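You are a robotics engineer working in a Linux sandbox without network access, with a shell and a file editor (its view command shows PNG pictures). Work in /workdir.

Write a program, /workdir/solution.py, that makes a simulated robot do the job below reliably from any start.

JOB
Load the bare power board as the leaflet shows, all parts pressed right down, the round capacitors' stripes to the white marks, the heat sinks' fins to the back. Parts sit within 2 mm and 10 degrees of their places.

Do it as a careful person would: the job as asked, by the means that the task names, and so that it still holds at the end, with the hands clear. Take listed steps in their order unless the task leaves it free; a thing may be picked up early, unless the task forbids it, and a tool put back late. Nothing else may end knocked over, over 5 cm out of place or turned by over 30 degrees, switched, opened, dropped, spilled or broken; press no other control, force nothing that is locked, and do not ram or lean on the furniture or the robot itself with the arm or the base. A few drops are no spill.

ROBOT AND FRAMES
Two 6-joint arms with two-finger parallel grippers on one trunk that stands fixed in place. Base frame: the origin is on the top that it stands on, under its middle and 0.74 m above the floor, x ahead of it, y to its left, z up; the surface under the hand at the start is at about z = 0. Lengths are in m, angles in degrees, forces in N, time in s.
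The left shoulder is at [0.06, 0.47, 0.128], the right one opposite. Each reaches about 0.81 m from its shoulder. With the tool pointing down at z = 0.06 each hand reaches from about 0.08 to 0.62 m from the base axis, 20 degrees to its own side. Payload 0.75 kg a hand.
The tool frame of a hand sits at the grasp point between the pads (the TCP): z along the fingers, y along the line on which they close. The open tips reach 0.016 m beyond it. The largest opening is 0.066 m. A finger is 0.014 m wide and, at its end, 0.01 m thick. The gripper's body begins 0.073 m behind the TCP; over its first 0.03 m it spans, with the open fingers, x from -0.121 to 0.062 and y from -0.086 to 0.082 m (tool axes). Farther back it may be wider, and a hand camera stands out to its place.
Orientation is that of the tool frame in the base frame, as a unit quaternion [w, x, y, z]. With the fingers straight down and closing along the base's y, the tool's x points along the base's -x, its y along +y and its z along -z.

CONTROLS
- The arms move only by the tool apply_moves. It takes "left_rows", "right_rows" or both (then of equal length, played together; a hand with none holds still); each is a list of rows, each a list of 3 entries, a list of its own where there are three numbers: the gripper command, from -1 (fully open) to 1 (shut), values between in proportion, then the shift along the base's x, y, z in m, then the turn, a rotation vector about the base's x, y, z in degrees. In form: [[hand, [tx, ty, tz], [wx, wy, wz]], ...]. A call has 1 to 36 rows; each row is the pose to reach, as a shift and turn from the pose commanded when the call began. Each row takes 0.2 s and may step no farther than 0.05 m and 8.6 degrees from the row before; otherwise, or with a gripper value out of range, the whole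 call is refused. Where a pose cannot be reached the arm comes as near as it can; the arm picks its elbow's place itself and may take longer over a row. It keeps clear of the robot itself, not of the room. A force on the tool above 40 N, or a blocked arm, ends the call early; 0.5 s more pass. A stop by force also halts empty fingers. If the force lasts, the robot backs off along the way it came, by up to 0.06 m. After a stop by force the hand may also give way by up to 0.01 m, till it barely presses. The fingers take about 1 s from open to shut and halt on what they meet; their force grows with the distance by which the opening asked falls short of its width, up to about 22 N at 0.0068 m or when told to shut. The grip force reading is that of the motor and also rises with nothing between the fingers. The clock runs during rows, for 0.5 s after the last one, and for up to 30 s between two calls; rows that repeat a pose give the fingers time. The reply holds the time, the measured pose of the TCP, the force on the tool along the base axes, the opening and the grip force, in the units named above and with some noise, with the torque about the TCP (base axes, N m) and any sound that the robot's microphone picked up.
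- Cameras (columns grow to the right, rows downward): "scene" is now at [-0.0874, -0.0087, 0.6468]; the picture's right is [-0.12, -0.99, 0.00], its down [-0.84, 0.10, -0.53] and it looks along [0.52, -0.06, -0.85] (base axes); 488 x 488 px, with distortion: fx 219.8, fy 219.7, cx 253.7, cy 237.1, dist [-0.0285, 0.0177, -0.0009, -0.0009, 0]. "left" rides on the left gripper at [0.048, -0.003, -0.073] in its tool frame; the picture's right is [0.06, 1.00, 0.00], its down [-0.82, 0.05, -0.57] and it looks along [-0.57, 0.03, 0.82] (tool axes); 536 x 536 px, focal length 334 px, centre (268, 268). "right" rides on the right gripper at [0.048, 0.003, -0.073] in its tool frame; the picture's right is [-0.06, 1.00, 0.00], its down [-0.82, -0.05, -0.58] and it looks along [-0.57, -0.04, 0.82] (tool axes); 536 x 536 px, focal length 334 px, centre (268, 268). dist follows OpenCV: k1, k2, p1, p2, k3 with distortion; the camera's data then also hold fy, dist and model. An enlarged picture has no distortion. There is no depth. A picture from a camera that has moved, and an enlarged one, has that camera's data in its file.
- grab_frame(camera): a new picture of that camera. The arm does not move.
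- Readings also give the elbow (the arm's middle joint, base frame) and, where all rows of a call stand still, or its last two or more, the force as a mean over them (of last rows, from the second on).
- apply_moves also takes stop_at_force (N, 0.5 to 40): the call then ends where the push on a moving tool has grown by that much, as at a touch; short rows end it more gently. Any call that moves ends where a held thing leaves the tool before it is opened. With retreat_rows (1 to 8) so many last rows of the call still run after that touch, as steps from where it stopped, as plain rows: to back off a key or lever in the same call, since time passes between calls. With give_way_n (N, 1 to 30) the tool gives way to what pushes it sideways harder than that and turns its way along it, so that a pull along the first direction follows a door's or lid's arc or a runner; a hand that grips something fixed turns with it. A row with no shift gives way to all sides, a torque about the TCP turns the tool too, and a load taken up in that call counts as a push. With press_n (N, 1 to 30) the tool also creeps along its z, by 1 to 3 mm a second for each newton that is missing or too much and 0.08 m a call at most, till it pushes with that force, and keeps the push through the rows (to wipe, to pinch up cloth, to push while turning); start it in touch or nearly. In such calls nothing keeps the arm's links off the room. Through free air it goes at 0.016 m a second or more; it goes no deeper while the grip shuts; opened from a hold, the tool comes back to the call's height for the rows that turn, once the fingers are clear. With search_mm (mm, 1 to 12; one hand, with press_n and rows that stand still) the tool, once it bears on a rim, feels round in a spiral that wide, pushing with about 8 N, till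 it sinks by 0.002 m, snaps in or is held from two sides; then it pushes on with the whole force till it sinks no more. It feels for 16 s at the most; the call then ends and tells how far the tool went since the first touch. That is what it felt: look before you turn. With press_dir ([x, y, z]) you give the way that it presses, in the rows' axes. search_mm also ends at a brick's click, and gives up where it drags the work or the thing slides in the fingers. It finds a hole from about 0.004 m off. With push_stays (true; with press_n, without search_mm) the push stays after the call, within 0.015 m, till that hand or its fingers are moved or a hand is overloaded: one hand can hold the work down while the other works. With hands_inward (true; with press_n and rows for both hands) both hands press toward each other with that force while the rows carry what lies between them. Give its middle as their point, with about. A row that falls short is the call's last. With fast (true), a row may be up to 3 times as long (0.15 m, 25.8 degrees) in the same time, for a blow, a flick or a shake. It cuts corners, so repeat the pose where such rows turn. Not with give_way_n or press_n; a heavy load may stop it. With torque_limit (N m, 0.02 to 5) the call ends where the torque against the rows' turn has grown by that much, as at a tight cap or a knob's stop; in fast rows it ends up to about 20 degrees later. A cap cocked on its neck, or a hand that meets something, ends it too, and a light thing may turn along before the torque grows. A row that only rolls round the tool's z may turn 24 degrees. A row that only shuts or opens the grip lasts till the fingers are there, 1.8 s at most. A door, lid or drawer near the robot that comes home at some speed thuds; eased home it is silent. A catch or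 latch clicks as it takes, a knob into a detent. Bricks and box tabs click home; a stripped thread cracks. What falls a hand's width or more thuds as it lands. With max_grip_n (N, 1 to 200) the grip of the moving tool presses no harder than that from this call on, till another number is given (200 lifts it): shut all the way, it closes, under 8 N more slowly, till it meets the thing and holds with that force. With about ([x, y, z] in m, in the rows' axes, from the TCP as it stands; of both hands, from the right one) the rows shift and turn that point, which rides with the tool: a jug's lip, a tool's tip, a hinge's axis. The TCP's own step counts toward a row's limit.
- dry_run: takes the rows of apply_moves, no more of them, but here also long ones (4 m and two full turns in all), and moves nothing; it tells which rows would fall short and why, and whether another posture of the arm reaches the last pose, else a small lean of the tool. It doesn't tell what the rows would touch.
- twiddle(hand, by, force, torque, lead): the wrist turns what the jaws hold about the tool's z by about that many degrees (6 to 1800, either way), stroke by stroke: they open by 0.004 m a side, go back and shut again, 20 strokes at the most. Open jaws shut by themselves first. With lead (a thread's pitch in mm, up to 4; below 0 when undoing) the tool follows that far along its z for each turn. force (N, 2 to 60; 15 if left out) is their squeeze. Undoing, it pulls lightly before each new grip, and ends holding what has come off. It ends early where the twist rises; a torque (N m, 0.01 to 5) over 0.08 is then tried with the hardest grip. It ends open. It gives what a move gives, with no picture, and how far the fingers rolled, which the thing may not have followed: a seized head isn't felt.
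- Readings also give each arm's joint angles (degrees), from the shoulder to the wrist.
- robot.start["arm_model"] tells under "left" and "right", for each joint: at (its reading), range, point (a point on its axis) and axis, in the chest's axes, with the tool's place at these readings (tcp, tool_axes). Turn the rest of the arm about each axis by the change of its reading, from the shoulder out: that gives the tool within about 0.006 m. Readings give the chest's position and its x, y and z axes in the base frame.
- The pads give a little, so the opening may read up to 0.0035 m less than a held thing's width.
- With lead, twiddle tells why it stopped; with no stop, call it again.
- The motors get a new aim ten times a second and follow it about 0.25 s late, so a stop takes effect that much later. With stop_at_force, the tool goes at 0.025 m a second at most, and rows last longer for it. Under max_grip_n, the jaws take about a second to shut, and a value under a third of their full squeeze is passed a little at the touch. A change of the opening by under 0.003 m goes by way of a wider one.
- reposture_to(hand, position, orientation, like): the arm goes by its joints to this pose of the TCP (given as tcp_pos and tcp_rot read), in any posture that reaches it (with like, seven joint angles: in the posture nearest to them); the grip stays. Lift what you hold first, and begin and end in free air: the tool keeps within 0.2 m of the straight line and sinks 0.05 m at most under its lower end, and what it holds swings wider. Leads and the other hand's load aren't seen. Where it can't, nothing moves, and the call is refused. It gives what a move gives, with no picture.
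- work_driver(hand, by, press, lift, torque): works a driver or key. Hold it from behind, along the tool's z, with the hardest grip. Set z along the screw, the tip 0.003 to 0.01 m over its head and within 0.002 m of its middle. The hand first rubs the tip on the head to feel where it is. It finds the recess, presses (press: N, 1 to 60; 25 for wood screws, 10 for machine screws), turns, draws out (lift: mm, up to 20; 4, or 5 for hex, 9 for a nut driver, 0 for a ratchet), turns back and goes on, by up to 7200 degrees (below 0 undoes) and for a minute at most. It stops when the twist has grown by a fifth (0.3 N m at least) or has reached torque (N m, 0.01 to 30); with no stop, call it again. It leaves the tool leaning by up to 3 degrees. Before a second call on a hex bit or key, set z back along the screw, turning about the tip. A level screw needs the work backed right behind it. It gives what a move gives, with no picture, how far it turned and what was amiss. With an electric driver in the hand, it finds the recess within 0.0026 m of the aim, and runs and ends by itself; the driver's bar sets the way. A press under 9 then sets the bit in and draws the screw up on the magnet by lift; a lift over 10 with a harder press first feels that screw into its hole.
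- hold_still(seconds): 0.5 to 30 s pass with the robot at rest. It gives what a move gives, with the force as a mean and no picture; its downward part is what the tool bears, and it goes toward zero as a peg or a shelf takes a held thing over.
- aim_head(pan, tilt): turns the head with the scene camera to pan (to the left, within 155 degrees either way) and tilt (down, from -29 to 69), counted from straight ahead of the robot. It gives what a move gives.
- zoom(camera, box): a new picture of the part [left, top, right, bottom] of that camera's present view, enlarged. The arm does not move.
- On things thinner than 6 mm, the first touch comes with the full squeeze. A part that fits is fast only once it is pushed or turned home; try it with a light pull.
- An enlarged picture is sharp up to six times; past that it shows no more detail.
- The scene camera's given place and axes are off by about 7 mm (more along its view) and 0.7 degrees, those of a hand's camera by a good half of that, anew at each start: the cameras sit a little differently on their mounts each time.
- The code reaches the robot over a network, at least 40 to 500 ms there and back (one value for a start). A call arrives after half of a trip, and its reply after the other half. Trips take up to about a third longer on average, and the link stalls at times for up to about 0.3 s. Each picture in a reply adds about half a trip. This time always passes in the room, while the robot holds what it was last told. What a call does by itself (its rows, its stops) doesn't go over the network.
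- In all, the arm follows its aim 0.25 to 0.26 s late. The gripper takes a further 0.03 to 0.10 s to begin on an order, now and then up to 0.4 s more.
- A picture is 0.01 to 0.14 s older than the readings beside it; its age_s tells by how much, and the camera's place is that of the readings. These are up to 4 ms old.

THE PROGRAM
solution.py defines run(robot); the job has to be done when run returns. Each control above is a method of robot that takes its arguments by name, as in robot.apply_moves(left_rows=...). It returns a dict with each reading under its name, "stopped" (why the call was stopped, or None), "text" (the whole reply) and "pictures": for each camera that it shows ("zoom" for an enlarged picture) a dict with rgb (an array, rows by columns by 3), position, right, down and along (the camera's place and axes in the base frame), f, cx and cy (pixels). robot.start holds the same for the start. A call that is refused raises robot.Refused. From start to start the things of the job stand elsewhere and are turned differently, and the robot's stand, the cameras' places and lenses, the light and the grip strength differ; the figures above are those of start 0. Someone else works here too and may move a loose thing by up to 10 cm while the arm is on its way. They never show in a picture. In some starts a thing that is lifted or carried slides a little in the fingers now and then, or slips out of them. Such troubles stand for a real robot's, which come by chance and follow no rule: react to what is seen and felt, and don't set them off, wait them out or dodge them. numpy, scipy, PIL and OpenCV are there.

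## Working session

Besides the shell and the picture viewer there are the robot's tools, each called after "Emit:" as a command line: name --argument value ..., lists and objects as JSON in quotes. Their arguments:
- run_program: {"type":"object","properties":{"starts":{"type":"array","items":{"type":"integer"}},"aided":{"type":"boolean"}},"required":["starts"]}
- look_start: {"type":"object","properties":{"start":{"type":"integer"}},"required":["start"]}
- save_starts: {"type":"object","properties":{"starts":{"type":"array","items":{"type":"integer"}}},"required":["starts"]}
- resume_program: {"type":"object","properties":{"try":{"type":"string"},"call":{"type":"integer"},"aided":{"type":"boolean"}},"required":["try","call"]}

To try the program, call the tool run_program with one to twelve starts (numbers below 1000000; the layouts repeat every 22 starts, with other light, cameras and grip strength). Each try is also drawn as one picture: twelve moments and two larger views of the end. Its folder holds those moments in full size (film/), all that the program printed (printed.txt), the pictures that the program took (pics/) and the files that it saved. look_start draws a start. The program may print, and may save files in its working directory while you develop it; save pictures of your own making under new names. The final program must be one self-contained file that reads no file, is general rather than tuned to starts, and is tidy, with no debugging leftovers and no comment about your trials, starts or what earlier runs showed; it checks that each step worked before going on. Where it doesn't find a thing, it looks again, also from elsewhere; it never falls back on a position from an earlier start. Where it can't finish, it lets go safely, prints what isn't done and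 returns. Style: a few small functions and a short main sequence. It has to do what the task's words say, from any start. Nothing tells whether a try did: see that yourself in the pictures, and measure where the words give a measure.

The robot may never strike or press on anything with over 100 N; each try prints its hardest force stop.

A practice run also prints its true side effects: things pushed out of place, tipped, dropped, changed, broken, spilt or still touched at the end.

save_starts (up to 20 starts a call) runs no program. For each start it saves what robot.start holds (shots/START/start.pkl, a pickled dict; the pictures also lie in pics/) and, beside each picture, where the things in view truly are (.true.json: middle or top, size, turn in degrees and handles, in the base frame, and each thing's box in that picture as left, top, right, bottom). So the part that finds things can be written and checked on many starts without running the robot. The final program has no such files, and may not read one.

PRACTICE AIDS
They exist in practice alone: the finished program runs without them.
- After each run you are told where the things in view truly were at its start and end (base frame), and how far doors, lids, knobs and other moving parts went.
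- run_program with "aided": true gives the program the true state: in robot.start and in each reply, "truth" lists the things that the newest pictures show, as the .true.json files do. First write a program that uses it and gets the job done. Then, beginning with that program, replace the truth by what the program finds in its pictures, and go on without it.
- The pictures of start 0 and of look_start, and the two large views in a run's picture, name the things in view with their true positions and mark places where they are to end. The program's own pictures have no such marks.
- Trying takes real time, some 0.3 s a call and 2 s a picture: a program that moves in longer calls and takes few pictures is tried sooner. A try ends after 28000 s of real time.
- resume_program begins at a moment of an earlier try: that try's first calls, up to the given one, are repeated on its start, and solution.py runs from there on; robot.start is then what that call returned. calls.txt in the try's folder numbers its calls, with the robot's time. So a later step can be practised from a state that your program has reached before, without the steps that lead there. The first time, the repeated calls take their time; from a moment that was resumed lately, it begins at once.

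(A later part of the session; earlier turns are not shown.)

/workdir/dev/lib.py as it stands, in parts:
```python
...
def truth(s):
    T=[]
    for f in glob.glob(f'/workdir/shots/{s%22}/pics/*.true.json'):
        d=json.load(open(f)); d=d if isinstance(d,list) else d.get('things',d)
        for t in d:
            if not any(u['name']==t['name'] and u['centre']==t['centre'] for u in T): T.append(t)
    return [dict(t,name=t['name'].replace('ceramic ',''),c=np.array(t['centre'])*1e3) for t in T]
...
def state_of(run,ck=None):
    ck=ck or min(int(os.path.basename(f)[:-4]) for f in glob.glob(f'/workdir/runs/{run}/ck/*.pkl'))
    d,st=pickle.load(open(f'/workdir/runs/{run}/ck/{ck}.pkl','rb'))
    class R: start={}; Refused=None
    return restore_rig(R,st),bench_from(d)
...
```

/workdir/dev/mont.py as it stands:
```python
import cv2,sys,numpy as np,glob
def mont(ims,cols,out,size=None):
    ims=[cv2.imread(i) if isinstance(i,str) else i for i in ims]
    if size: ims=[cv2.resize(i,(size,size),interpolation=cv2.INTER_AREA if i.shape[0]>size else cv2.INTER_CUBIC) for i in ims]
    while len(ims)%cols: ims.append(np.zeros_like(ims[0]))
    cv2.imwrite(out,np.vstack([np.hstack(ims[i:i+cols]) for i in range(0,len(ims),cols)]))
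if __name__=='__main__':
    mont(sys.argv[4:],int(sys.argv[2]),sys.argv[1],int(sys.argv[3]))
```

```bash
cd /workdir; grep -n "overview\|no main\|checkpoint" runs/031_start175/log.txt | tail -150 | cut -c1-120 | head -90; grep -n "spot main" runs/031_start175/log.txt | head -40 | cut -c1-150; ls runs/031_start175 shots
```

```text
753:1408 2473 overview (36.9 326.3 12.0) 216
754:1410 2477 overview (655.2 425.5 12.0) 215
755:1412 2479 overview (530.0 -332.3 12.0) 200
756:1414 2482 overview (124.4 540.7 12.0) 171
758:1420 2488 overview (330.9 602.8 12.0) 148
759:1425 2492 overview (561.9 540.7 12.0) 105
760:1427 2495 overview (60.2 -292.0 12.0) 93
761:1429 2497 overview (274.9 -401.7 12.0) 83
762:1431 2500 overview (509.4 -426.2 12.0) 41
763:1433 2503 overview (60.2 612.2 12.0) 38
764:1436 2506 overview (71.9 -385.3 12.0) 22
765:1438 2509 overview (296.9 726.3 12.0) 19
768:1443 2518 overview (229.4 -502.0 12.0) 12
769:1445 2521 overview (623.1 737.6 12.0) 6
770:1447 2524 overview (54.4 746.3 12.0) 2
772:1453 2534 overview (351.9 116.3 43.6) 629
780:1465 2559 overview (414.9 230.7 31.7) 570
781:1467 2562 overview (292.4 -20.2 34.2) 535
785:1472 2574 overview (208.8 259.4 13.6) 494
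787:1476 2579 overview (113.2 164.0 12.0) 465
788:1478 2583 overview (526.9 11.3 12.0) 450
790:1481 2588 overview (292.4 354.3 12.0) 440
791:1483 2590 overview (346.6 -151.4 12.0) 394
792:1485 2594 overview (83.5 43.4 12.0) 359
793:1487 2597 overview (561.9 352.6 12.0) 343
794:1489 2600 overview (108.3 -168.1 12.0) 322
795:1491 2602 overview (106.9 -93.7 12.0) 299
796:1493 2604 overview (239.9 501.3 12.0) 298
799:1503 2616 overview (631.9 -181.2 12.0) 240
800:1505 2618 overview (64.1 357.4 12.0) 216
802:1508 2624 overview (370.3 -292.6 12.0) 207
803:1512 2626 overview (477.9 -275.7 12.0) 157
804:1514 2629 overview (281.9 466.3 12.0) 142
805:1516 2632 overview (165.2 -286.2 12.0) 134
806:1519 2634 overview (322.7 -414.5 12.0) 101
807:1521 2637 overview (596.9 -268.7 12.0) 89
808:1523 2640 overview (608.5 574.2 12.0) 83
809:1528 2644 overview (92.9 578.3 12.0) 60
810:1533 2648 overview (520.5 673.1 12.0) 42
811:1544 2653 overview (71.9 -367.8 12.0) 25
812:1546 2656 overview (267.9 725.3 12.0) 19
813:1554 2660 overview (253.9 -499.7 12.0) 13
814:1557 2662 overview (60.2 723.0 12.0) 6
815:no main transformer was found; trying again
816:1558 2662 checkpoint ==== filled 14 loose 10 cpu 994 rss 235 wall 05:29
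817:1560 2667 overview (351.9 116.3 43.6) 629
818:1562 2669 overview (370.7 245.5 37.6) 567
819:1564 2672 overview (368.0 -50.6 23.4) 534
826:1572 2694 overview (157.1 125.4 12.0) 479
827:1574 2696 overview (184.4 283.8 12.0) 441
828:1576 2698 overview (314.4 -163.7 12.0) 418
829:1578 2701 overview (400.5 390.5 12.0) 391
830:1580 2703 overview (132.5 -70.3 12.0) 347
831:1582 2705 overview (214.6 417.9 12.0) 324
833:1585 2711 overview (161.0 -186.0 12.0) 295
834:1587 2713 overview (48.5 355.5 12.0) 273
835:1589 2717 overview (629.2 450.2 12.0) 267
836:1591 2719 overview (333.5 -325.3 12.0) 244
837:1593 2722 overview (646.9 -198.7 12.0) 191
838:1595 2726 overview (236.1 563.2 12.0) 176
840:1602 2733 overview (176.9 -321.2 12.0) 131
841:1604 2736 overview (596.9 -233.7 12.0) 108
842:1606 2739 overview (541.4 568.4 12.0) 102
843:1608 2741 overview (378.8 -441.0 12.0) 72
844:1610 2743 overview (448.1 667.6 12.0) 51
845:1613 2746 overview (92.9 -401.7 12.0) 36
846:1615 2749 overview (88.0 670.9 12.0) 29
848:1621 2754 overview (141.9 641.3 12.0) 13
851:1627 2765 overview (544.4 -478.7 12.0) 12
852:1629 2767 overview (299.4 -513.7 12.0) 6
853:1631 2770 overview (386.9 746.3 12.0) 3
854:1634 2772 overview (246.9 -513.7 12.0) 2
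855:1636 2775 overview (666.9 746.3 12.0) 1
856:1638 2780 overview (351.9 116.3 43.6) 629
861:1647 2796 overview (474.4 53.8 19.9) 564
864:1652 2805 overview (250.8 225.2 22.3) 532
866:1660 2812 overview (220.9 -60.0 12.0) 489
867:1662 2814 overview (71.9 132.2 12.0) 432
868:1664 2818 overview (456.9 369.3 12.0) 419
869:1666 2820 overview (515.2 279.7 12.0) 369
870:1668 2823 overview (207.7 375.7 12.0) 363
871:1670 2825 overview (552.5 -161.3 12.0) 337
872:1672 2829 overview (129.4 -163.7 12.0) 295
873:1676 2832 overview (421.9 -257.0 12.0) 272
874:1679 2834 overview (36.9 221.3 12.0) 234
875:1681 2838 overview (410.2 527.0 12.0) 233
876:1689 2842 overview (168.1 492.6 12.0) 192
880:1698 2854 overview (36.9 361.3 12.0) 147
881:1700 2857 overview (96.6 -293.4 12.0) 139
882:1702 2860 overview (357.7 -402.8 12.0) 110
18:59 173 spot mains capacitor 66 0.87 at (257.7 -101.0 19.2) moved (0.0 0.0 -0.0) (0.0 0.0 0.0)
22:64 192 spot mains header 64 0.75 at (475.0 210.5 10.5) moved (0.0 -0.0 0.0) (0.0 -0.0 -0.0)
25:68 216 spot mains capacitor 49 0.59 at (538.4 -164.3 11.5) moved (-0.0 -0.0 -0.0) (0.0 0.0 -0.0)
29:73 229 spot mains capacitor 37 0.63 at (528.4 472.6 23.5) moved (0.0 0.0 0.0) (0.0 0.0 0.0)
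42:90 307 spot mains capacitor 19 0.38 at (171.2 614.9 21.4) moved (-0.0 0.0 0.0) (0.0 -0.0 -0.0)
502:859 1716 spot main transformer -97 0.22 at (319.9 99.7 61.3) moved (0.0 -0.0 -0.0) (0.0 0.0 0.0)
503:860 1716 spot main transformer -89 0.24 at (366.2 103.1 43.2) moved (-0.0 0.0 -0.0) (0.0 0.0 -0.0)
504:861 1716 spot main transformer -86 0.23 at (361.6 89.9 58.5) moved (-0.0 0.0 -0.0) (0.0 -0.0 -0.0)
505:862 1716 spot main transformer -89 0.23 at (362.7 94.1 53.5) moved (-0.0 0.0 -0.0) (0.0 0.0 0.0)
506:863 1716 spot main transformer -87 0.23 at (411.8 65.8 49.6) moved (0.0 -0.0 -0.0) (0.0 -0.0 -0.0)
507:864 1716 spot main transformer -127 0.13 at (343.1 165.7 56.2) moved (-0.0 0.0 0.0) (0.0 0.0 -0.0)
508:865 1716 spot main transformer -85 0.27 at (409.0 60.1 56.6) moved (-0.0 0.0 0.0) (-0.0 -0.0 -0.0)
510:868 1741 spot main transformer -86 0.25 at (267.9 211.4 48.0) moved (0.0 0.0 -0.0) (-0.0 -0.0 -0.0)
512:871 1747 spot main transformer -113 0.20 at (348.3 126.4 60.6) moved (-0.0 -0.0 0.0) (-0.0 0.0 -0.0)
518:882 1762 spot main transformer -80 0.15 at (164.3 615.2 29.1) moved (0.0 -0.0 -0.0) (0.0 -0.0 -0.0)
525:895 1781 spot main transformer -47 0.19 at (173.1 621.9 20.7) moved (0.0 -0.0 -0.0) (0.0 0.0 0.0)
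533:912 1803 spot main transformer -66 0.14 at (146.1 693.8 10.7) moved (0.0 0.0 -0.0) (0.0 0.0 0.0)
536:921 1812 spot main transformer -75 0.13 at (301.2 728.1 22.1) moved (0.0 0.0 0.0) (-0.0 0.0 0.0)
540:928 1823 spot main transformer -63 0.19 at (298.3 729.0 25.0) moved (0.0 0.0 0.0) (-0.0 0.0 -0.0)
542:932 1829 spot main transformer -60 0.16 at (186.9 654.1 22.0) moved (0.0 -0.0 0.0) (-0.0 -0.0 0.0)
544:935 1836 spot main transformer -94 0.30 at (364.6 115.1 46.8) moved (0.0 0.0 0.0) (0.0 -0.0 0.0)
545:936 1836 spot main transformer -88 0.25 at (411.3 90.5 54.0) moved (0.0 0.0 -0.0) (-0.0 0.0 -0.0)
546:937 1836 spot main transformer -97 0.34 at (412.9 157.3 53.7) moved (0.0 -0.0 0.0) (-0.0 0.0 -0.0)
547:938 1836 spot main transformer -111 0.20 at (361.7 224.6 52.4) moved (0.0 0.0 -0.0) (-0.0 -0.0 0.0)
548:939 1836 spot main transformer -110 0.15 at (365.0 154.9 57.8) moved (0.0 -0.0 0.0) (0.0 0.0 -0.0)
549:941 1836 spot main transformer -101 0.24 at (423.3 32.2 57.2) moved (-0.0 -0.0 0.0) (-0.0 -0.0 0.0)
552:950 1862 spot main transformer -100 0.21 at (371.0 88.3 57.9) moved (0.0 0.0 0.0) (0.0 -0.0 -0.0)
553:951 1862 spot main transformer -119 0.33 at (408.5 153.0 41.6) moved (-0.0 0.0 0.0) (-0.0 0.0 0.0)
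554:952 1862 spot main transformer -116 0.30 at (415.1 149.9 43.6) moved (-0.0 0.0 0.0) (0.0 -0.0 -0.0)
555:953 1862 spot main transformer -84 0.34 at (415.7 126.5 55.9) moved (0.0 -0.0 -0.0) (0.0 0.0 -0.0)
556:954 1862 spot main transformer -74 0.28 at (415.8 54.6 61.6) moved (0.0 -0.0 -0.0) (0.0 0.0 0.0)
559:959 1883 spot main transformer -102 0.19 at (353.1 123.9 59.3) moved (-0.0 -0.0 0.0) (-0.0 -0.0 0.0)
568:985 1909 spot main transformer -61 0.22 at (180.2 616.2 27.9) moved (0.0 -0.0 -0.0) (0.0 0.0 0.0)
569:988 1909 spot main transformer -59 0.20 at (201.9 638.4 29.8) moved (0.0 -0.0 -0.0) (0.0 0.0 0.0)
578:1022 1943 spot main transformer -56 0.20 at (172.6 626.8 25.0) moved (0.0 -0.0 -0.0) (-0.0 -0.0 0.0)
579:1023 1943 spot main transformer -60 0.17 at (244.2 701.0 22.5) moved (0.0 -0.0 -0.0) (-0.0 0.0 0.0)
587:1037 1967 spot main transformer -81 0.33 at (288.2 175.4 64.9) moved (-0.0 0.0 -0.0) (-0.0 0.0 -0.0)
590:1042 1976 spot main transformer -98 0.31 at (413.8 222.4 56.6) moved (-0.0 0.0 0.0) (0.0 -0.0 -0.0)
599:1059 2003 spot main transformer -80 0.19 at (186.0 628.6 26.8) moved (-0.0 -0.0 -0.0) (0.0 0.0 0.0)
600:1060 2003 spot main transformer -46 0.23 at (174.7 616.0 28.9) moved (-0.0 0.0 0.0) (0.0 -0.0 0.0)
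runs/031_start175:
calls.txt
ck
dbg
film
film.png
log.txt
pics
printed.txt
solution.py

shots:
0
1
10
11
12
13
14
15
16
17
18
19
2
3
4
5
6
7
8
9
```

```bash
cd /workdir; ls shots/21/pics; cd dev; python3 -c "
from lib import *
for t in truth(21): print(t['name'],t['c'].round(),t.get('yaw'),t.get('tilt'))
rig,b=state_of('031_start175'); print(b.mat[:3,3], b.leaflet.corners)
"
```

```text
[351.86 116.32   0.  ] [[527.86 -95.68   0.  ]
 [663.86 -95.68 268.  ]
 [681.86 -95.68   0.  ]
 [527.86 328.32   0.  ]
 [663.86 328.32 268.  ]
 [681.86 328.32   0.  ]]ls: cannot access 'shots/21/pics': No such file or directory
```

```bash
cd /workdir/dev; ls ../runs/031_start175/dbg | head -70 | grep pkl | tr '\n' ' '; sed -n 10,48p ../runs/031_start175/log.txt | cut -c1-100; cat show.py
```

```text
0001_spot.pkl 0002_spot.pkl 0003_spot.pkl 0004_spot.pkl 0005_spot.pkl 0006_spot.pkl 0007_spot.pkl 0008_spot.pkl 0009_spot.pkl 0010_spot.pkl 0011_spot.pkl 0012_spot.pkl 0013_spot.pkl 0014_spot.pkl 0015_spot.pkl 0016_spot.pkl 0017_spot.pkl 0018_spot.pkl 0019_spot.pkl 0020_spot.pkl 0021_spot.pkl 0022_spot.pkl 0023_spot.pkl 0024_spot.pkl 0025_spot.pkl 0026_spot.pkl 0027_spot.pkl 0028_spot.pkl 0029_spot.pkl 0030_spot.pkl 0031_spot.pkl 0032_spot.pkl 0033_spot.pkl 0034_first.pkl 0035_examine.pkl 49 102 spot fuse 4 0.42 at (218.6 143.2 9.3) moved (0.0 -0.0 -0.0) (0.0 -0.0 0.0)
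50 102 spot fuse 5 0.44 at (218.6 167.0 9.3) moved (0.0 0.0 0.0) (0.0 0.0 0.0)
52 143 overview (221.9 251.3 12.0) 306
53 143 spot ring choke 39 0.72 at (218.6 240.9 19.5) moved (0.0 0.0 0.0) (0.0 0.0 -0.0)
54 143 spot output header 7 0.46 at (241.0 301.0 10.9) moved (0.0 0.0 0.0) (0.0 0.0 0.0)
55 143 spot fuse 34 0.75 at (381.3 281.3 8.7) moved (-0.0 0.0 0.0) (-0.0 0.0 0.0)
56 143 spot bridge rectifier 14 0.56 at (269.5 292.7 13.4) moved (0.0 0.0 0.0) (-0.0 -0.0 -0.0)
58 173 overview (223.5 -42.0 12.0) 277
59 173 spot mains capacitor 66 0.87 at (257.7 -101.0 19.2) moved (0.0 0.0 -0.0) (0.0 0.0 0.0)
60 173 spot relay 49 0.76 at (155.9 -9.0 9.6) moved (0.0 -0.0 -0.0) (0.0 -0.0 0.0)
62 192 overview (491.9 267.1 12.0) 213
63 192 spot heat sink 113 0.64 at (520.3 387.5 10.4) moved (0.0 -0.0 -0.0) (-0.0 -0.0 -0.0)
64 192 spot mains header 64 0.75 at (475.0 210.5 10.5) moved (0.0 -0.0 0.0) (0.0 -0.0 -0.0)
65 192 spot output header 1 0.41 at (397.4 292.2 8.9) moved (0.0 0.0 0.0) (-0.0 0.0 0.0)
67 216 overview (504.6 -55.5 12.0) 193
68 216 spot mains capacitor 49 0.59 at (538.4 -164.3 11.5) moved (-0.0 -0.0 -0.0) (0.0 0.0 -0.0)
70 229 overview (281.9 387.1 12.0) 172
71 229 spot line choke 94 0.76 at (394.6 561.5 16.3) moved (-0.0 0.0 -0.0) (0.0 -0.0 -0.0)
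72 229 spot fuse cover 79 0.81 at (297.6 460.1 18.3) moved (0.0 -0.0 -0.0) (-0.0 -0.0 -0.0)
73 229 spot mains capacitor 37 0.63 at (528.4 472.6 23.5) moved (0.0 0.0 0.0) (0.0 0.0 0.0)
74 229 spot output capacitor 74 0.84 at (351.7 418.7 24.6) moved (-0.0 -0.0 -0.0) (0.0 -0.0 -0.0)
75 229 spot reservoir capacitor 81 0.79 at (197.6 445.4 17.0) moved (-0.0 -0.0 0.0) (-0.0 -0.0 -0.0)
77 265 overview (503.5 419.7 12.0) 108
78 265 spot output capacitor 0 0.31 at (493.7 650.9 19.6) moved (-0.0 0.0 0.0) (-0.0 0.0 -0.0)
80 278 overview (491.9 -181.2 12.0) 93
81 278 spot output header 56 0.76 at (500.3 -312.6 12.0) moved (0.0 0.0 -0.0) (-0.0 0.0 -0.0)
83 287 overview (156.9 -153.7 12.0) 82
84 287 spot output header 11 0.43 at (273.0 -313.8 9.5) moved (-0.0 -0.0 0.0) (-0.0 -0.0 0.0)
85 287 spot heat sink 139 0.74 at (292.2 -312.5 20.8) moved (0.0 -0.0 0.0) (-0.0 -0.0 0.0)
87 307 overview (217.2 536.3 12.0) 72
88 307 spot heat sink 23 0.44 at (209.6 508.3 22.5) moved (-0.0 -0.0 -0.0) (0.0 -0.0 -0.0)
89 307 spot heat sink 20 0.43 at (210.0 518.6 23.5) moved (-0.0 -0.0 -0.0) (0.0 -0.0 -0.0)
90 307 spot mains capacitor 19 0.38 at (171.2 614.9 21.4) moved (-0.0 0.0 0.0) (0.0 -0.0 -0.0)
91 307 spot bridge rectifier 3 0.42 at (168.6 472.7 13.6) moved (-0.0 0.0 -0.0) (0.0 -0.0 -0.0)
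92 307 spot fuse 11 0.31 at (206.3 645.3 8.4) moved (0.0 0.0 0.0) (0.0 0.0 -0.0)
94 357 overview (403.3 -330.4 12.0) 48
95 357 spot standby transformer 69 0.70 at (471.6 -375.1 12.5) moved (-0.0 0.0 -0.0) (-0.0 -0.0 0.0)
96 357 spot output capacitor 66 0.81 at (394.9 -348.9 7.1) moved (-0.0 0.0 -0.0) (-0.0 0.0 0.0)
98 369 overview (169.1 -299.8 12.0) 24
"""show.py out size cols run:call[:kind] ... : the fit pictures logged at these calls"""
from lib import *
import re
def index(run):
    out=[]; k=0
    fs=sorted(glob.glob(f'/workdir/runs/{run}/dbg/*.jpg')); it=iter(fs)
    for l in open(f'/workdir/runs/{run}/log.txt'):
        m=re.match(r'(\d+) \d+ (spot|first|examine|again|inspect|other way|seated) [a-z ]+ -?\d+ [\d.]+ at',l)
        if m:
            for _ in range(2 if m[2]=='examine' else 1):
                f=next(it,None)
                while f and not f.endswith(m[2]+'.jpg'): f=next(it,None)
                if f: out.append((int(m[1]),m[2],f))
    return out
def files(specs):
    fs=[]
    for s in specs:
        run,call,*kind=s.split(':'); lo,_,hi=call.partition('-'); run=run.replace('s','_start')
        fs+=[f for c,k,f in index(run) if int(lo)<=c<=int(hi or lo) and (not kind or k.startswith(tuple(kind[0].split(','))))]
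    return fs
if __name__=='__main__':
    size,cols=int(sys.argv[1]),int(sys.argv[2]); t=[]
    for f in files(sys.argv[3:]):
        im=cv2.resize(cv2.imread(f),(size,size),interpolation=cv2.INTER_AREA); cv2.putText(im,f.split('/')[3].split('start')[1],(3,size-6),0,.6,(0,0,255),2); t.append(im)
    t+=[t[0]*0]*(-len(t)%cols); cv2.imwrite('/tmp/m.png',np.vstack([np.hstack(t[i:i+cols]) for i in range(0,len(t),cols)]))
```

```bash
cd /workdir/dev; python3 show.py 400 4 031s175:73 031s175:68 031s170:113-169; python3 -c "
import cv2; print(cv2.imread('/tmp/m.png').shape)"; sed -n '/checkpoint ==== filled 0/,$p' ../runs/031_start170/log.txt | head -90 | cut -c1-170
```

```text
(4000, 1600, 3)
109 397 checkpoint ==== filled 0 loose 23 cpu 276 rss 219 wall 04:24
111 403 first fuse 40 0.81 at (374.6 190.6 11.2) moved (0.2 0.8 0.2) (140.1 6.8 -1.5)
113 410 examine fuse 47 0.63 at (375.0 190.5 10.2) moved (0.4 -0.1 -1.0) (4.7 -1.3 -0.1)
113 410 room fuse (375.0 190.5 10.2)(89.9 3.4 -1.5)
115 422 again fuse 20 0.43 at (380.3 193.1 13.3) moved (5.2 2.6 3.2) (0.0 -0.8 0.6)
the fuse has moved; trying again
115 422 checkpoint ==== filled 0 loose 23 cpu 285 rss 219 wall 04:25
118 428 first fuse 39 0.80 at (374.6 191.2 9.3) moved (-0.5 0.7 -0.9) (172.0 8.8 -13.3)
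120 436 examine fuse 58 0.62 at (374.5 190.8 10.1) moved (-0.1 -0.4 0.8) (-10.7 109.7 -140.1)
120 436 room fuse (374.5 190.8 10.1)(-2.5 127.1 127.1)
122 446 again fuse 20 0.45 at (380.4 193.3 13.2) moved (5.9 2.5 3.1) (-0.0 0.9 -0.7)
the fuse has moved; trying again
122 446 checkpoint ==== filled 0 loose 23 cpu 292 rss 219 wall 04:25
125 452 first fuse 37 0.79 at (374.7 191.5 9.2) moved (0.2 0.7 -0.9) (-8.2 52.6 -170.9)
127 460 examine fuse 60 0.63 at (374.5 190.9 10.6) moved (-0.3 -0.6 1.4) (50.6 -3.6 -4.6)
127 460 room fuse (374.5 190.9 10.6)(90.0 0.1 1.7)
129 470 again fuse 21 0.43 at (380.3 193.1 13.3) moved (5.9 2.2 2.7) (-0.0 0.7 -0.6)
the fuse has moved; trying again
129 470 checkpoint ==== filled 0 loose 23 cpu 299 rss 222 wall 04:26
133 480 first fuse 15 0.53 at (375.7 188.8 8.1) moved (1.2 -2.0 -2.4) (-117.9 5.7 3.3)
135 485 first fuse 6 0.46 at (230.3 68.4 14.8) moved (5.0 8.3 -5.8) (-59.8 -5.5 -13.1)
137 488 first fuse 6 0.46 at (231.7 47.3 19.8) moved (4.5 1.9 -2.3) (-2.6 9.1 61.7)
139 492 overview (360.5 195.1 23.2) 670
140 492 spot fuse -4 0.37 at (362.8 21.7 35.3) moved (0.0 0.0 0.0) (-0.0 -0.0 0.0)
141 492 spot fuse 1 0.39 at (377.5 66.5 44.0) moved (0.0 0.0 0.0) (-0.0 0.0 0.0)
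142 492 spot fuse -1 0.35 at (377.6 112.7 43.7) moved (-0.0 -0.0 0.0) (0.0 0.0 -0.0)
143 492 spot fuse -2 0.42 at (299.1 -27.2 45.8) moved (0.0 0.0 0.0) (-0.0 0.0 -0.0)
144 492 spot fuse -1 0.44 at (324.4 -38.4 44.1) moved (0.0 -0.0 0.0) (0.0 -0.0 -0.0)
145 492 spot fuse -1 0.43 at (414.9 41.8 48.9) moved (0.0 0.0 0.0) (0.0 0.0 -0.0)
146 492 spot fuse -2 0.41 at (335.4 19.6 38.5) moved (-0.0 0.0 -0.0) (0.0 0.0 -0.0)
147 492 spot fuse 0 0.46 at (380.1 -36.8 43.7) moved (0.0 -0.0 0.0) (0.0 -0.0 0.0)
148 492 spot fuse 2 0.37 at (344.5 191.4 9.9) moved (0.0 0.0 -0.0) (0.0 0.0 0.0)
149 492 spot fuse 6 0.61 at (421.8 114.0 40.8) moved (0.0 0.0 -0.0) (0.0 0.0 -0.0)
150 492 spot fuse -1 0.43 at (322.4 103.8 40.8) moved (0.0 0.0 -0.0) (-0.0 0.0 0.0)
151 492 spot fuse -2 0.41 at (326.1 73.1 39.0) moved (0.0 0.0 0.0) (-0.0 -0.0 0.0)
152 492 spot fuse -1 0.42 at (295.1 19.8 50.2) moved (-0.0 0.0 0.0) (-0.0 0.0 -0.0)
153 492 spot fuse -1 0.43 at (286.8 21.1 32.5) moved (0.0 -0.0 0.0) (-0.0 0.0 -0.0)
154 492 spot fuse 19 0.30 at (319.1 156.9 11.3) moved (0.0 -0.0 -0.0) (0.0 0.0 -0.0)
155 492 spot fuse -4 0.36 at (418.9 1.2 42.7) moved (0.0 -0.0 0.0) (-0.0 0.0 -0.0)
156 492 spot fuse 22 0.63 at (378.0 190.3 9.0) moved (0.0 0.0 -0.0) (0.0 -0.0 0.0)
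157 492 spot fuse 0 0.45 at (293.9 116.8 41.2) moved (0.0 0.0 -0.0) (0.0 -0.0 0.0)
159 522 first fuse 21 0.59 at (373.0 192.9 19.9) moved (-2.0 -0.2 -1.7) (-22.9 -76.3 76.2)
161 526 examine fuse 36 0.56 at (374.7 191.1 11.1) moved (1.7 -1.8 -8.8) (-171.2 -3.2 20.1)
161 526 room fuse (374.7 191.1 11.1)(-6.3 126.8 127.0)
164 539 again fuse 22 0.62 at (373.9 191.8 12.0) moved (-0.8 0.8 0.9) (-0.0 0.0 -6.1)
169 545 reached (-0.6 -1.3 -2.8) (4.8 -6.0 9.4)
the fingers did not get round the fuse; trying again
169 545 checkpoint ==== filled 0 loose 22 cpu 334 rss 222 wall 04:29
172 550 first fuse 39 0.80 at (374.5 191.1 9.2) moved (0.6 -0.7 -2.8) (-4.0 -12.5 -171.1)
174 558 examine fuse 61 0.67 at (374.2 190.7 10.2) moved (-0.4 -0.5 1.0) (-2.2 137.1 104.2)
174 558 room fuse (374.2 190.7 10.2)(-2.7 127.0 127.1)
there is no room to grasp the fuse; trying again
174 558 checkpoint ==== filled 0 loose 22 cpu 340 rss 222 wall 04:30
176 563 first fuse 36 0.75 at (373.8 189.6 8.9) moved (-0.4 -1.0 -1.3) (-15.2 -121.5 -123.3)
178 573 examine fuse 55 0.59 at (374.4 190.5 11.4) moved (0.6 0.9 2.4) (164.8 -6.6 -15.6)
178 573 room fuse (374.4 190.5 11.4)(90.0 0.1 1.8)
180 579 again fuse 21 0.48 at (373.5 192.5 13.7) moved (-0.9 2.0 2.4) (0.0 0.5 -0.3)
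the fuse has moved; trying again
180 579 checkpoint ==== filled 0 loose 22 cpu 347 rss 222 wall 04:30
184 590 first fuse 24 0.62 at (375.0 189.3 9.3) moved (0.7 -1.2 -2.1) (-111.5 7.7 2.6)
186 597 examine fuse 46 0.62 at (374.7 190.9 12.1) moved (-0.4 1.6 2.9) (5.1 104.0 143.7)
186 597 room fuse (374.7 190.9 12.1)(-6.7 125.7 125.8)
189 611 again fuse 26 0.65 at (373.7 191.1 12.3) moved (-1.0 0.2 0.2) (0.1 0.5 -6.4)
193 616 reached (0.3 -0.9 -3.3) (-0.1 -1.3 8.9)
the fingers did not get round the fuse; trying again
193 616 checkpoint ==== filled 0 loose 22 cpu 355 rss 222 wall 04:31
196 621 first fuse 35 0.77 at (373.9 191.1 9.6) moved (0.2 -0.0 -2.7) (11.6 -153.1 76.1)
198 627 examine fuse 59 0.67 at (374.4 190.8 10.2) moved (0.4 -0.3 0.6) (23.9 -57.9 165.6)
198 627 room fuse (374.4 190.8 10.2)(1.7 -126.4 -126.4)
there is no room to grasp the fuse; trying again
198 627 checkpoint ==== filled 0 loose 22 cpu 361 rss 222 wall 04:32
200 632 first fuse 33 0.72 at (374.2 190.4 8.8) moved (-0.1 -0.4 -1.4) (21.7 1.1 176.9)
202 637 examine fuse 50 0.65 at (374.9 191.0 10.6) moved (0.6 0.6 1.7) (24.6 71.6 162.1)
202 637 room fuse (374.9 191.0 10.6)(-1.9 -123.7 -123.5)
204 645 again fuse 23 0.57 at (373.6 193.3 13.3) moved (-1.3 2.3 2.7) (-0.1 0.6 5.6)
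208 649 reached (0.6 -0.7 -2.6) (6.0 -9.2 5.0)
209 650 touched (1.2 -2.2 1.0) (-0.4 1.4 8.8)
210 652 pinch fuse 0.00 6.30 (-1.6 -0.6 2.4)(-0.2 -0.3 -1.0)
the fingers missed the fuse; trying again
210 652 checkpoint ==== filled 0 loose 22 cpu 368 rss 222 wall 04:32
215 663 first fuse 28 0.68 at (373.8 191.3 12.9) moved (0.3 -2.0 -0.4) (18.6 -134.3 109.3)
217 669 examine fuse 46 0.62 at (374.4 190.5 10.8) moved (0.5 -0.8 -2.1) (-16.9 -5.7 3.1)
217 669 room fuse (374.4 190.5 10.8)(90.0 0.8 1.7)
219 676 again fuse 20 0.44 at (380.2 192.7 13.6) moved (5.9 2.2 2.8) (-0.0 0.8 -0.6)
the fuse has moved; trying again
not done: fuse, fuse cover, output header, mains header, bridge rectifier, relay, mains capacitor, mains capacitor, ring choke, line choke, output capacitor, output capac
```

```bash
cd /workdir/dev; python3 show.py 480 4 031s175:73 031s170:111-115 031s170:164 031s170:180 031s170:204; grep -n "furniture" ../runs/031_start170/log.txt; python3 -c "
from lib import *
for t in truth(16): print(t['name'],t['c'].round(1),t.get('yaw'),t.get('tilt'),t.get('size'))
rig,b=state_of('031_start170'); print(b.mat[:3,3], b.board)
"
```

```text
5:41 88 furniture (360.5 15.2) 0
bare power board [350.  15.  26.] -90.0 0 [0.29, 0.2, 0.038]
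main transformer [440. 475.  20.] 31.0 16 [0.04, 0.034, 0.035]
standby transformer [ 527. -251.   10.] 70.0 95 [0.024, 0.02, 0.025]
output capacitor [ 350. -200.   25.] -90.0 0 [0.016, 0.016, 0.03]
output capacitor [ 309. -486.    8.] 58.0 90 [0.016, 0.016, 0.03]
output capacitor [350. 315.  25.] -90.0 0 [0.016, 0.016, 0.03]
line choke [203. 368.  16.] 75.0 92 [0.026, 0.018, 0.03]
ring choke [ 158. -267.    7.] 127.0 93 [0.024, 0.014, 0.032]
mains capacitor [ 445. -200.   22.] -90.0 0 [0.026, 0.011, 0.024]
mains capacitor [ 141. -200.    6.] 156.0 90 [0.026, 0.011, 0.024]
relay [ 283. -484.   11.] -18.0 180 [0.02, 0.016, 0.022]
bridge rectifier [185. 303.   9.] -43.0 103 [0.022, 0.006, 0.024]
mains header [541. 241.   5.] 43.0 90 [0.016, 0.01, 0.018]
output header [ 508. -389.   12.] 24.0 21 [0.028, 0.01, 0.018]
reservoir capacitor [233. 163.  20.] -172.0 90 [0.025, 0.025, 0.04]
reservoir capacitor [196. 439.  19.] -90.0 91 [0.025, 0.025, 0.04]
[360.46  15.22   0.  ] [[ -0.     1.     0.   360.46]
 [ -1.    -0.     0.    13.22]
 [  0.     0.     1.    37.  ]
 [  0.     0.     0.     1.  ]]
```

View /tmp/m.png

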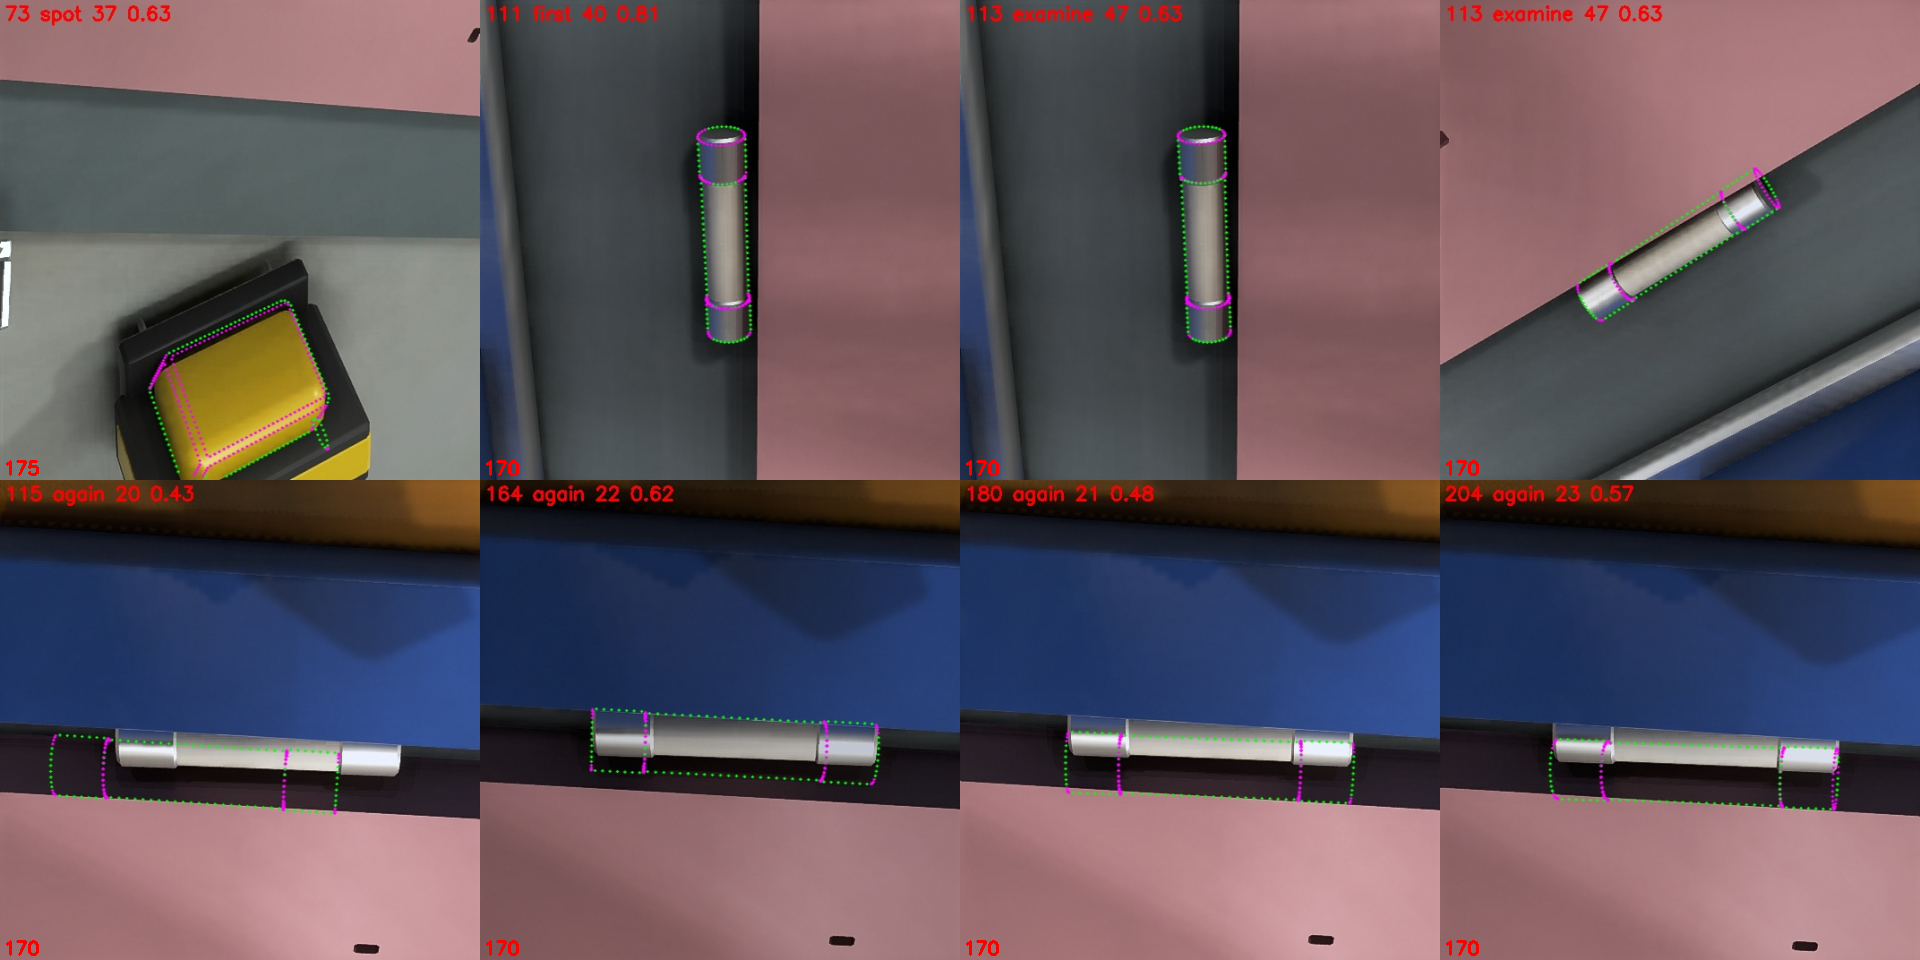

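```bash
cd /workdir/dev; sed -n '/checkpoint ==== filled 0/,$p' ../runs/031_start167/log.txt | head -60 | cut -c1-170; ls ../runs/031_start167/ck
```

```text
112 408 checkpoint ==== filled 0 loose 22 cpu 298 rss 220 wall 04:26
114 423 first fuse 16 0.53 at (429.5 173.0 17.8) moved (-0.3 -0.1 -0.0) (-68.1 117.2 -79.8)
116 427 overview (302.6 66.9 43.6) 592
117 427 spot fuse 6 0.47 at (235.1 111.0 43.0) moved (0.0 0.0 -0.0) (-0.0 0.0 -0.0)
118 427 spot fuse 1 0.37 at (321.0 160.6 42.1) moved (-0.0 0.0 -0.0) (0.0 0.0 -0.0)
119 427 spot fuse 2 0.39 at (321.5 113.5 41.6) moved (0.0 -0.0 0.0) (0.0 -0.0 0.0)
120 427 spot fuse 2 0.41 at (316.9 4.3 42.7) moved (0.0 0.0 0.0) (0.0 -0.0 0.0)
121 427 spot fuse 2 0.54 at (277.5 -31.0 39.3) moved (0.0 0.0 0.0) (0.0 -0.0 -0.0)
122 427 spot fuse 3 0.44 at (317.1 -34.8 42.6) moved (0.0 0.0 0.0) (0.0 0.0 -0.0)
123 427 spot fuse -2 0.40 at (369.7 -20.7 44.2) moved (0.0 -0.0 -0.0) (0.0 0.0 -0.0)
124 427 spot fuse 8 0.49 at (170.2 93.6 10.0) moved (0.0 0.0 0.0) (-0.0 0.0 -0.0)
125 427 spot fuse 0 0.47 at (266.7 6.6 41.0) moved (0.0 -0.0 0.0) (-0.0 0.0 -0.0)
126 427 spot fuse -3 0.41 at (268.5 25.3 42.3) moved (0.0 0.0 0.0) (-0.0 -0.0 0.0)
128 445 first fuse 8 0.51 at (171.4 98.3 22.0) moved (-3.1 0.8 -0.1) (51.5 154.0 -47.0)
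130 449 first fuse 8 0.57 at (231.9 113.7 51.9) moved (-4.1 0.1 0.2) (-163.7 61.6 -3.6)
132 452 overview (238.4 20.2 36.7) 547
133 452 spot fuse -1 0.43 at (265.5 72.2 42.6) moved (-0.0 -0.0 0.0) (-0.0 -0.0 0.0)
134 452 spot fuse 10 0.45 at (410.8 -117.0 6.2) moved (0.0 0.0 -0.0) (0.0 0.0 -0.0)
135 452 spot fuse -1 0.45 at (363.9 11.5 44.0) moved (-0.0 -0.0 -0.0) (-0.0 -0.0 0.0)
136 452 spot fuse 25 0.49 at (480.6 -58.8 19.9) moved (0.0 0.0 -0.0) (0.0 0.0 0.0)
137 452 spot fuse 2 0.56 at (221.1 -46.8 43.7) moved (0.0 -0.0 -0.0) (0.0 -0.0 0.0)
139 464 first fuse 28 0.39 at (486.8 -69.7 16.0) moved (3.5 -9.2 -1.7) (-170.0 -7.5 23.0)
141 467 first fuse -3 0.32 at (392.4 -108.8 7.0) moved (-12.0 1.0 -6.7) (-73.9 -21.4 -28.0)
143 472 overview (398.8 140.4 26.8) 521
144 472 spot fuse -0 0.36 at (292.1 185.1 41.5) moved (0.0 0.0 -0.0) (0.0 0.0 0.0)
145 472 spot fuse 32 0.73 at (434.6 167.3 9.6) moved (0.0 0.0 0.0) (-0.0 -0.0 0.0)
147 478 first fuse 38 0.78 at (434.1 167.5 10.3) moved (0.6 0.1 -1.3) (4.1 4.1 -0.9)
149 485 examine fuse 68 0.70 at (434.2 167.3 9.5) moved (0.1 -0.2 -0.8) (-18.0 6.8 -176.0)
149 485 pick fuse 5.57 left (0.0 1.0 -0.0) (0.0 0.0 1.0) (0.0 -1.0 0.0) (0.0 4.2 -0.0)
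151 490 again fuse 36 0.75 at (434.3 167.2 9.5) moved (0.1 -0.0 -0.0) (0.1 -0.1 0.0)
153 492 reached (0.4 0.4 -0.7) (0.8 0.0 2.8)
154 493 touched (0.5 -0.3 -2.4) (0.1 0.5 5.9)
155 494 pinch fuse 0.00 6.30 (-0.2 -0.7 -1.6)(0.0 0.3 -0.0)
the fingers missed the fuse; trying again
155 494 checkpoint ==== filled 0 loose 22 cpu 339 rss 220 wall 04:29
159 500 first fuse -3 0.20 at (434.4 178.5 7.0) moved (0.1 11.2 -2.5) (-50.4 102.4 -23.4)
161 504 overview (415.5 177.5 20.4) 592
162 504 spot fuse 1 0.38 at (325.1 160.2 40.2) moved (0.0 -0.0 0.0) (-0.0 0.0 -0.0)
163 504 spot fuse -2 0.40 at (280.3 153.0 40.4) moved (0.0 -0.0 -0.0) (0.0 -0.0 0.0)
164 504 spot fuse -1 0.35 at (325.3 112.7 40.0) moved (0.0 0.0 0.0) (-0.0 0.0 -0.0)
165 504 spot fuse 6 0.68 at (318.9 -26.4 41.5) moved (0.0 0.0 0.0) (-0.0 -0.0 0.0)
166 504 spot fuse -2 0.43 at (329.0 73.3 33.0) moved (0.0 -0.0 0.0) (-0.0 -0.0 0.0)
167 504 spot fuse 2 0.53 at (240.7 -26.9 43.2) moved (0.0 -0.0 0.0) (-0.0 -0.0 0.0)
168 504 spot fuse -4 0.37 at (242.8 62.5 44.5) moved (0.0 -0.0 -0.0) (0.0 0.0 -0.0)
169 504 spot fuse 1 0.38 at (325.6 7.1 43.2) moved (0.0 -0.0 0.0) (-0.0 -0.0 0.0)
170 504 spot fuse 6 0.65 at (273.2 -26.5 41.7) moved (0.0 -0.0 -0.0) (-0.0 0.0 -0.0)
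171 504 spot fuse -1 0.41 at (278.1 62.9 46.5) moved (0.0 0.0 -0.0) (0.0 0.0 -0.0)
172 504 spot fuse -2 0.41 at (278.8 106.5 45.0) moved (0.0 -0.0 -0.0) (0.0 0.0 0.0)
173 504 spot fuse -3 0.34 at (333.7 41.9 37.7) moved (0.0 0.0 0.0) (0.0 0.0 -0.0)
174 504 spot fuse 0 0.34 at (236.1 25.4 50.8) moved (0.0 -0.0 0.0) (-0.0 0.0 -0.0)
175 504 spot fuse -4 0.31 at (462.9 278.6 3.6) moved (0.0 -0.0 0.0) (-0.0 0.0 -0.0)
176 504 spot fuse 1 0.51 at (235.4 176.5 39.0) moved (-0.0 -0.0 0.0) (-0.0 -0.0 0.0)
177 504 spot fuse 0 0.48 at (277.1 23.3 39.2) moved (0.0 0.0 0.0) (0.0 -0.0 0.0)
178 504 spot fuse -2 0.44 at (373.2 51.2 41.7) moved (0.0 0.0 0.0) (0.0 -0.0 0.0)
179 504 spot fuse -3 0.37 at (367.2 12.8 42.1) moved (-0.0 0.0 0.0) (0.0 0.0 -0.0)
180 504 spot fuse 8 0.45 at (211.5 121.3 40.8) moved (0.0 -0.0 -0.0) (-0.0 0.0 0.0)
181 504 spot fuse 9 0.46 at (214.9 124.3 43.3) moved (-0.0 -0.0 0.0) (0.0 0.0 -0.0)
182 504 spot fuse 5 0.57 at (369.1 167.2 42.7) moved (0.0 0.0 -0.0) (-0.0 0.0 -0.0)
183 504 spot fuse -2 0.42 at (369.3 125.5 43.8) moved (0.0 0.0 0.0) (0.0 -0.0 -0.0)
184 504 spot fuse 2 0.53 at (367.4 85.1 42.2) moved (0.0 0.0 0.0) (-0.0 0.0 -0.0)
112.pkl
155.pkl
251.pkl
300.pkl
354.pkl
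405.pkl
455.pkl
510.pkl
561.pkl
614.pkl
```

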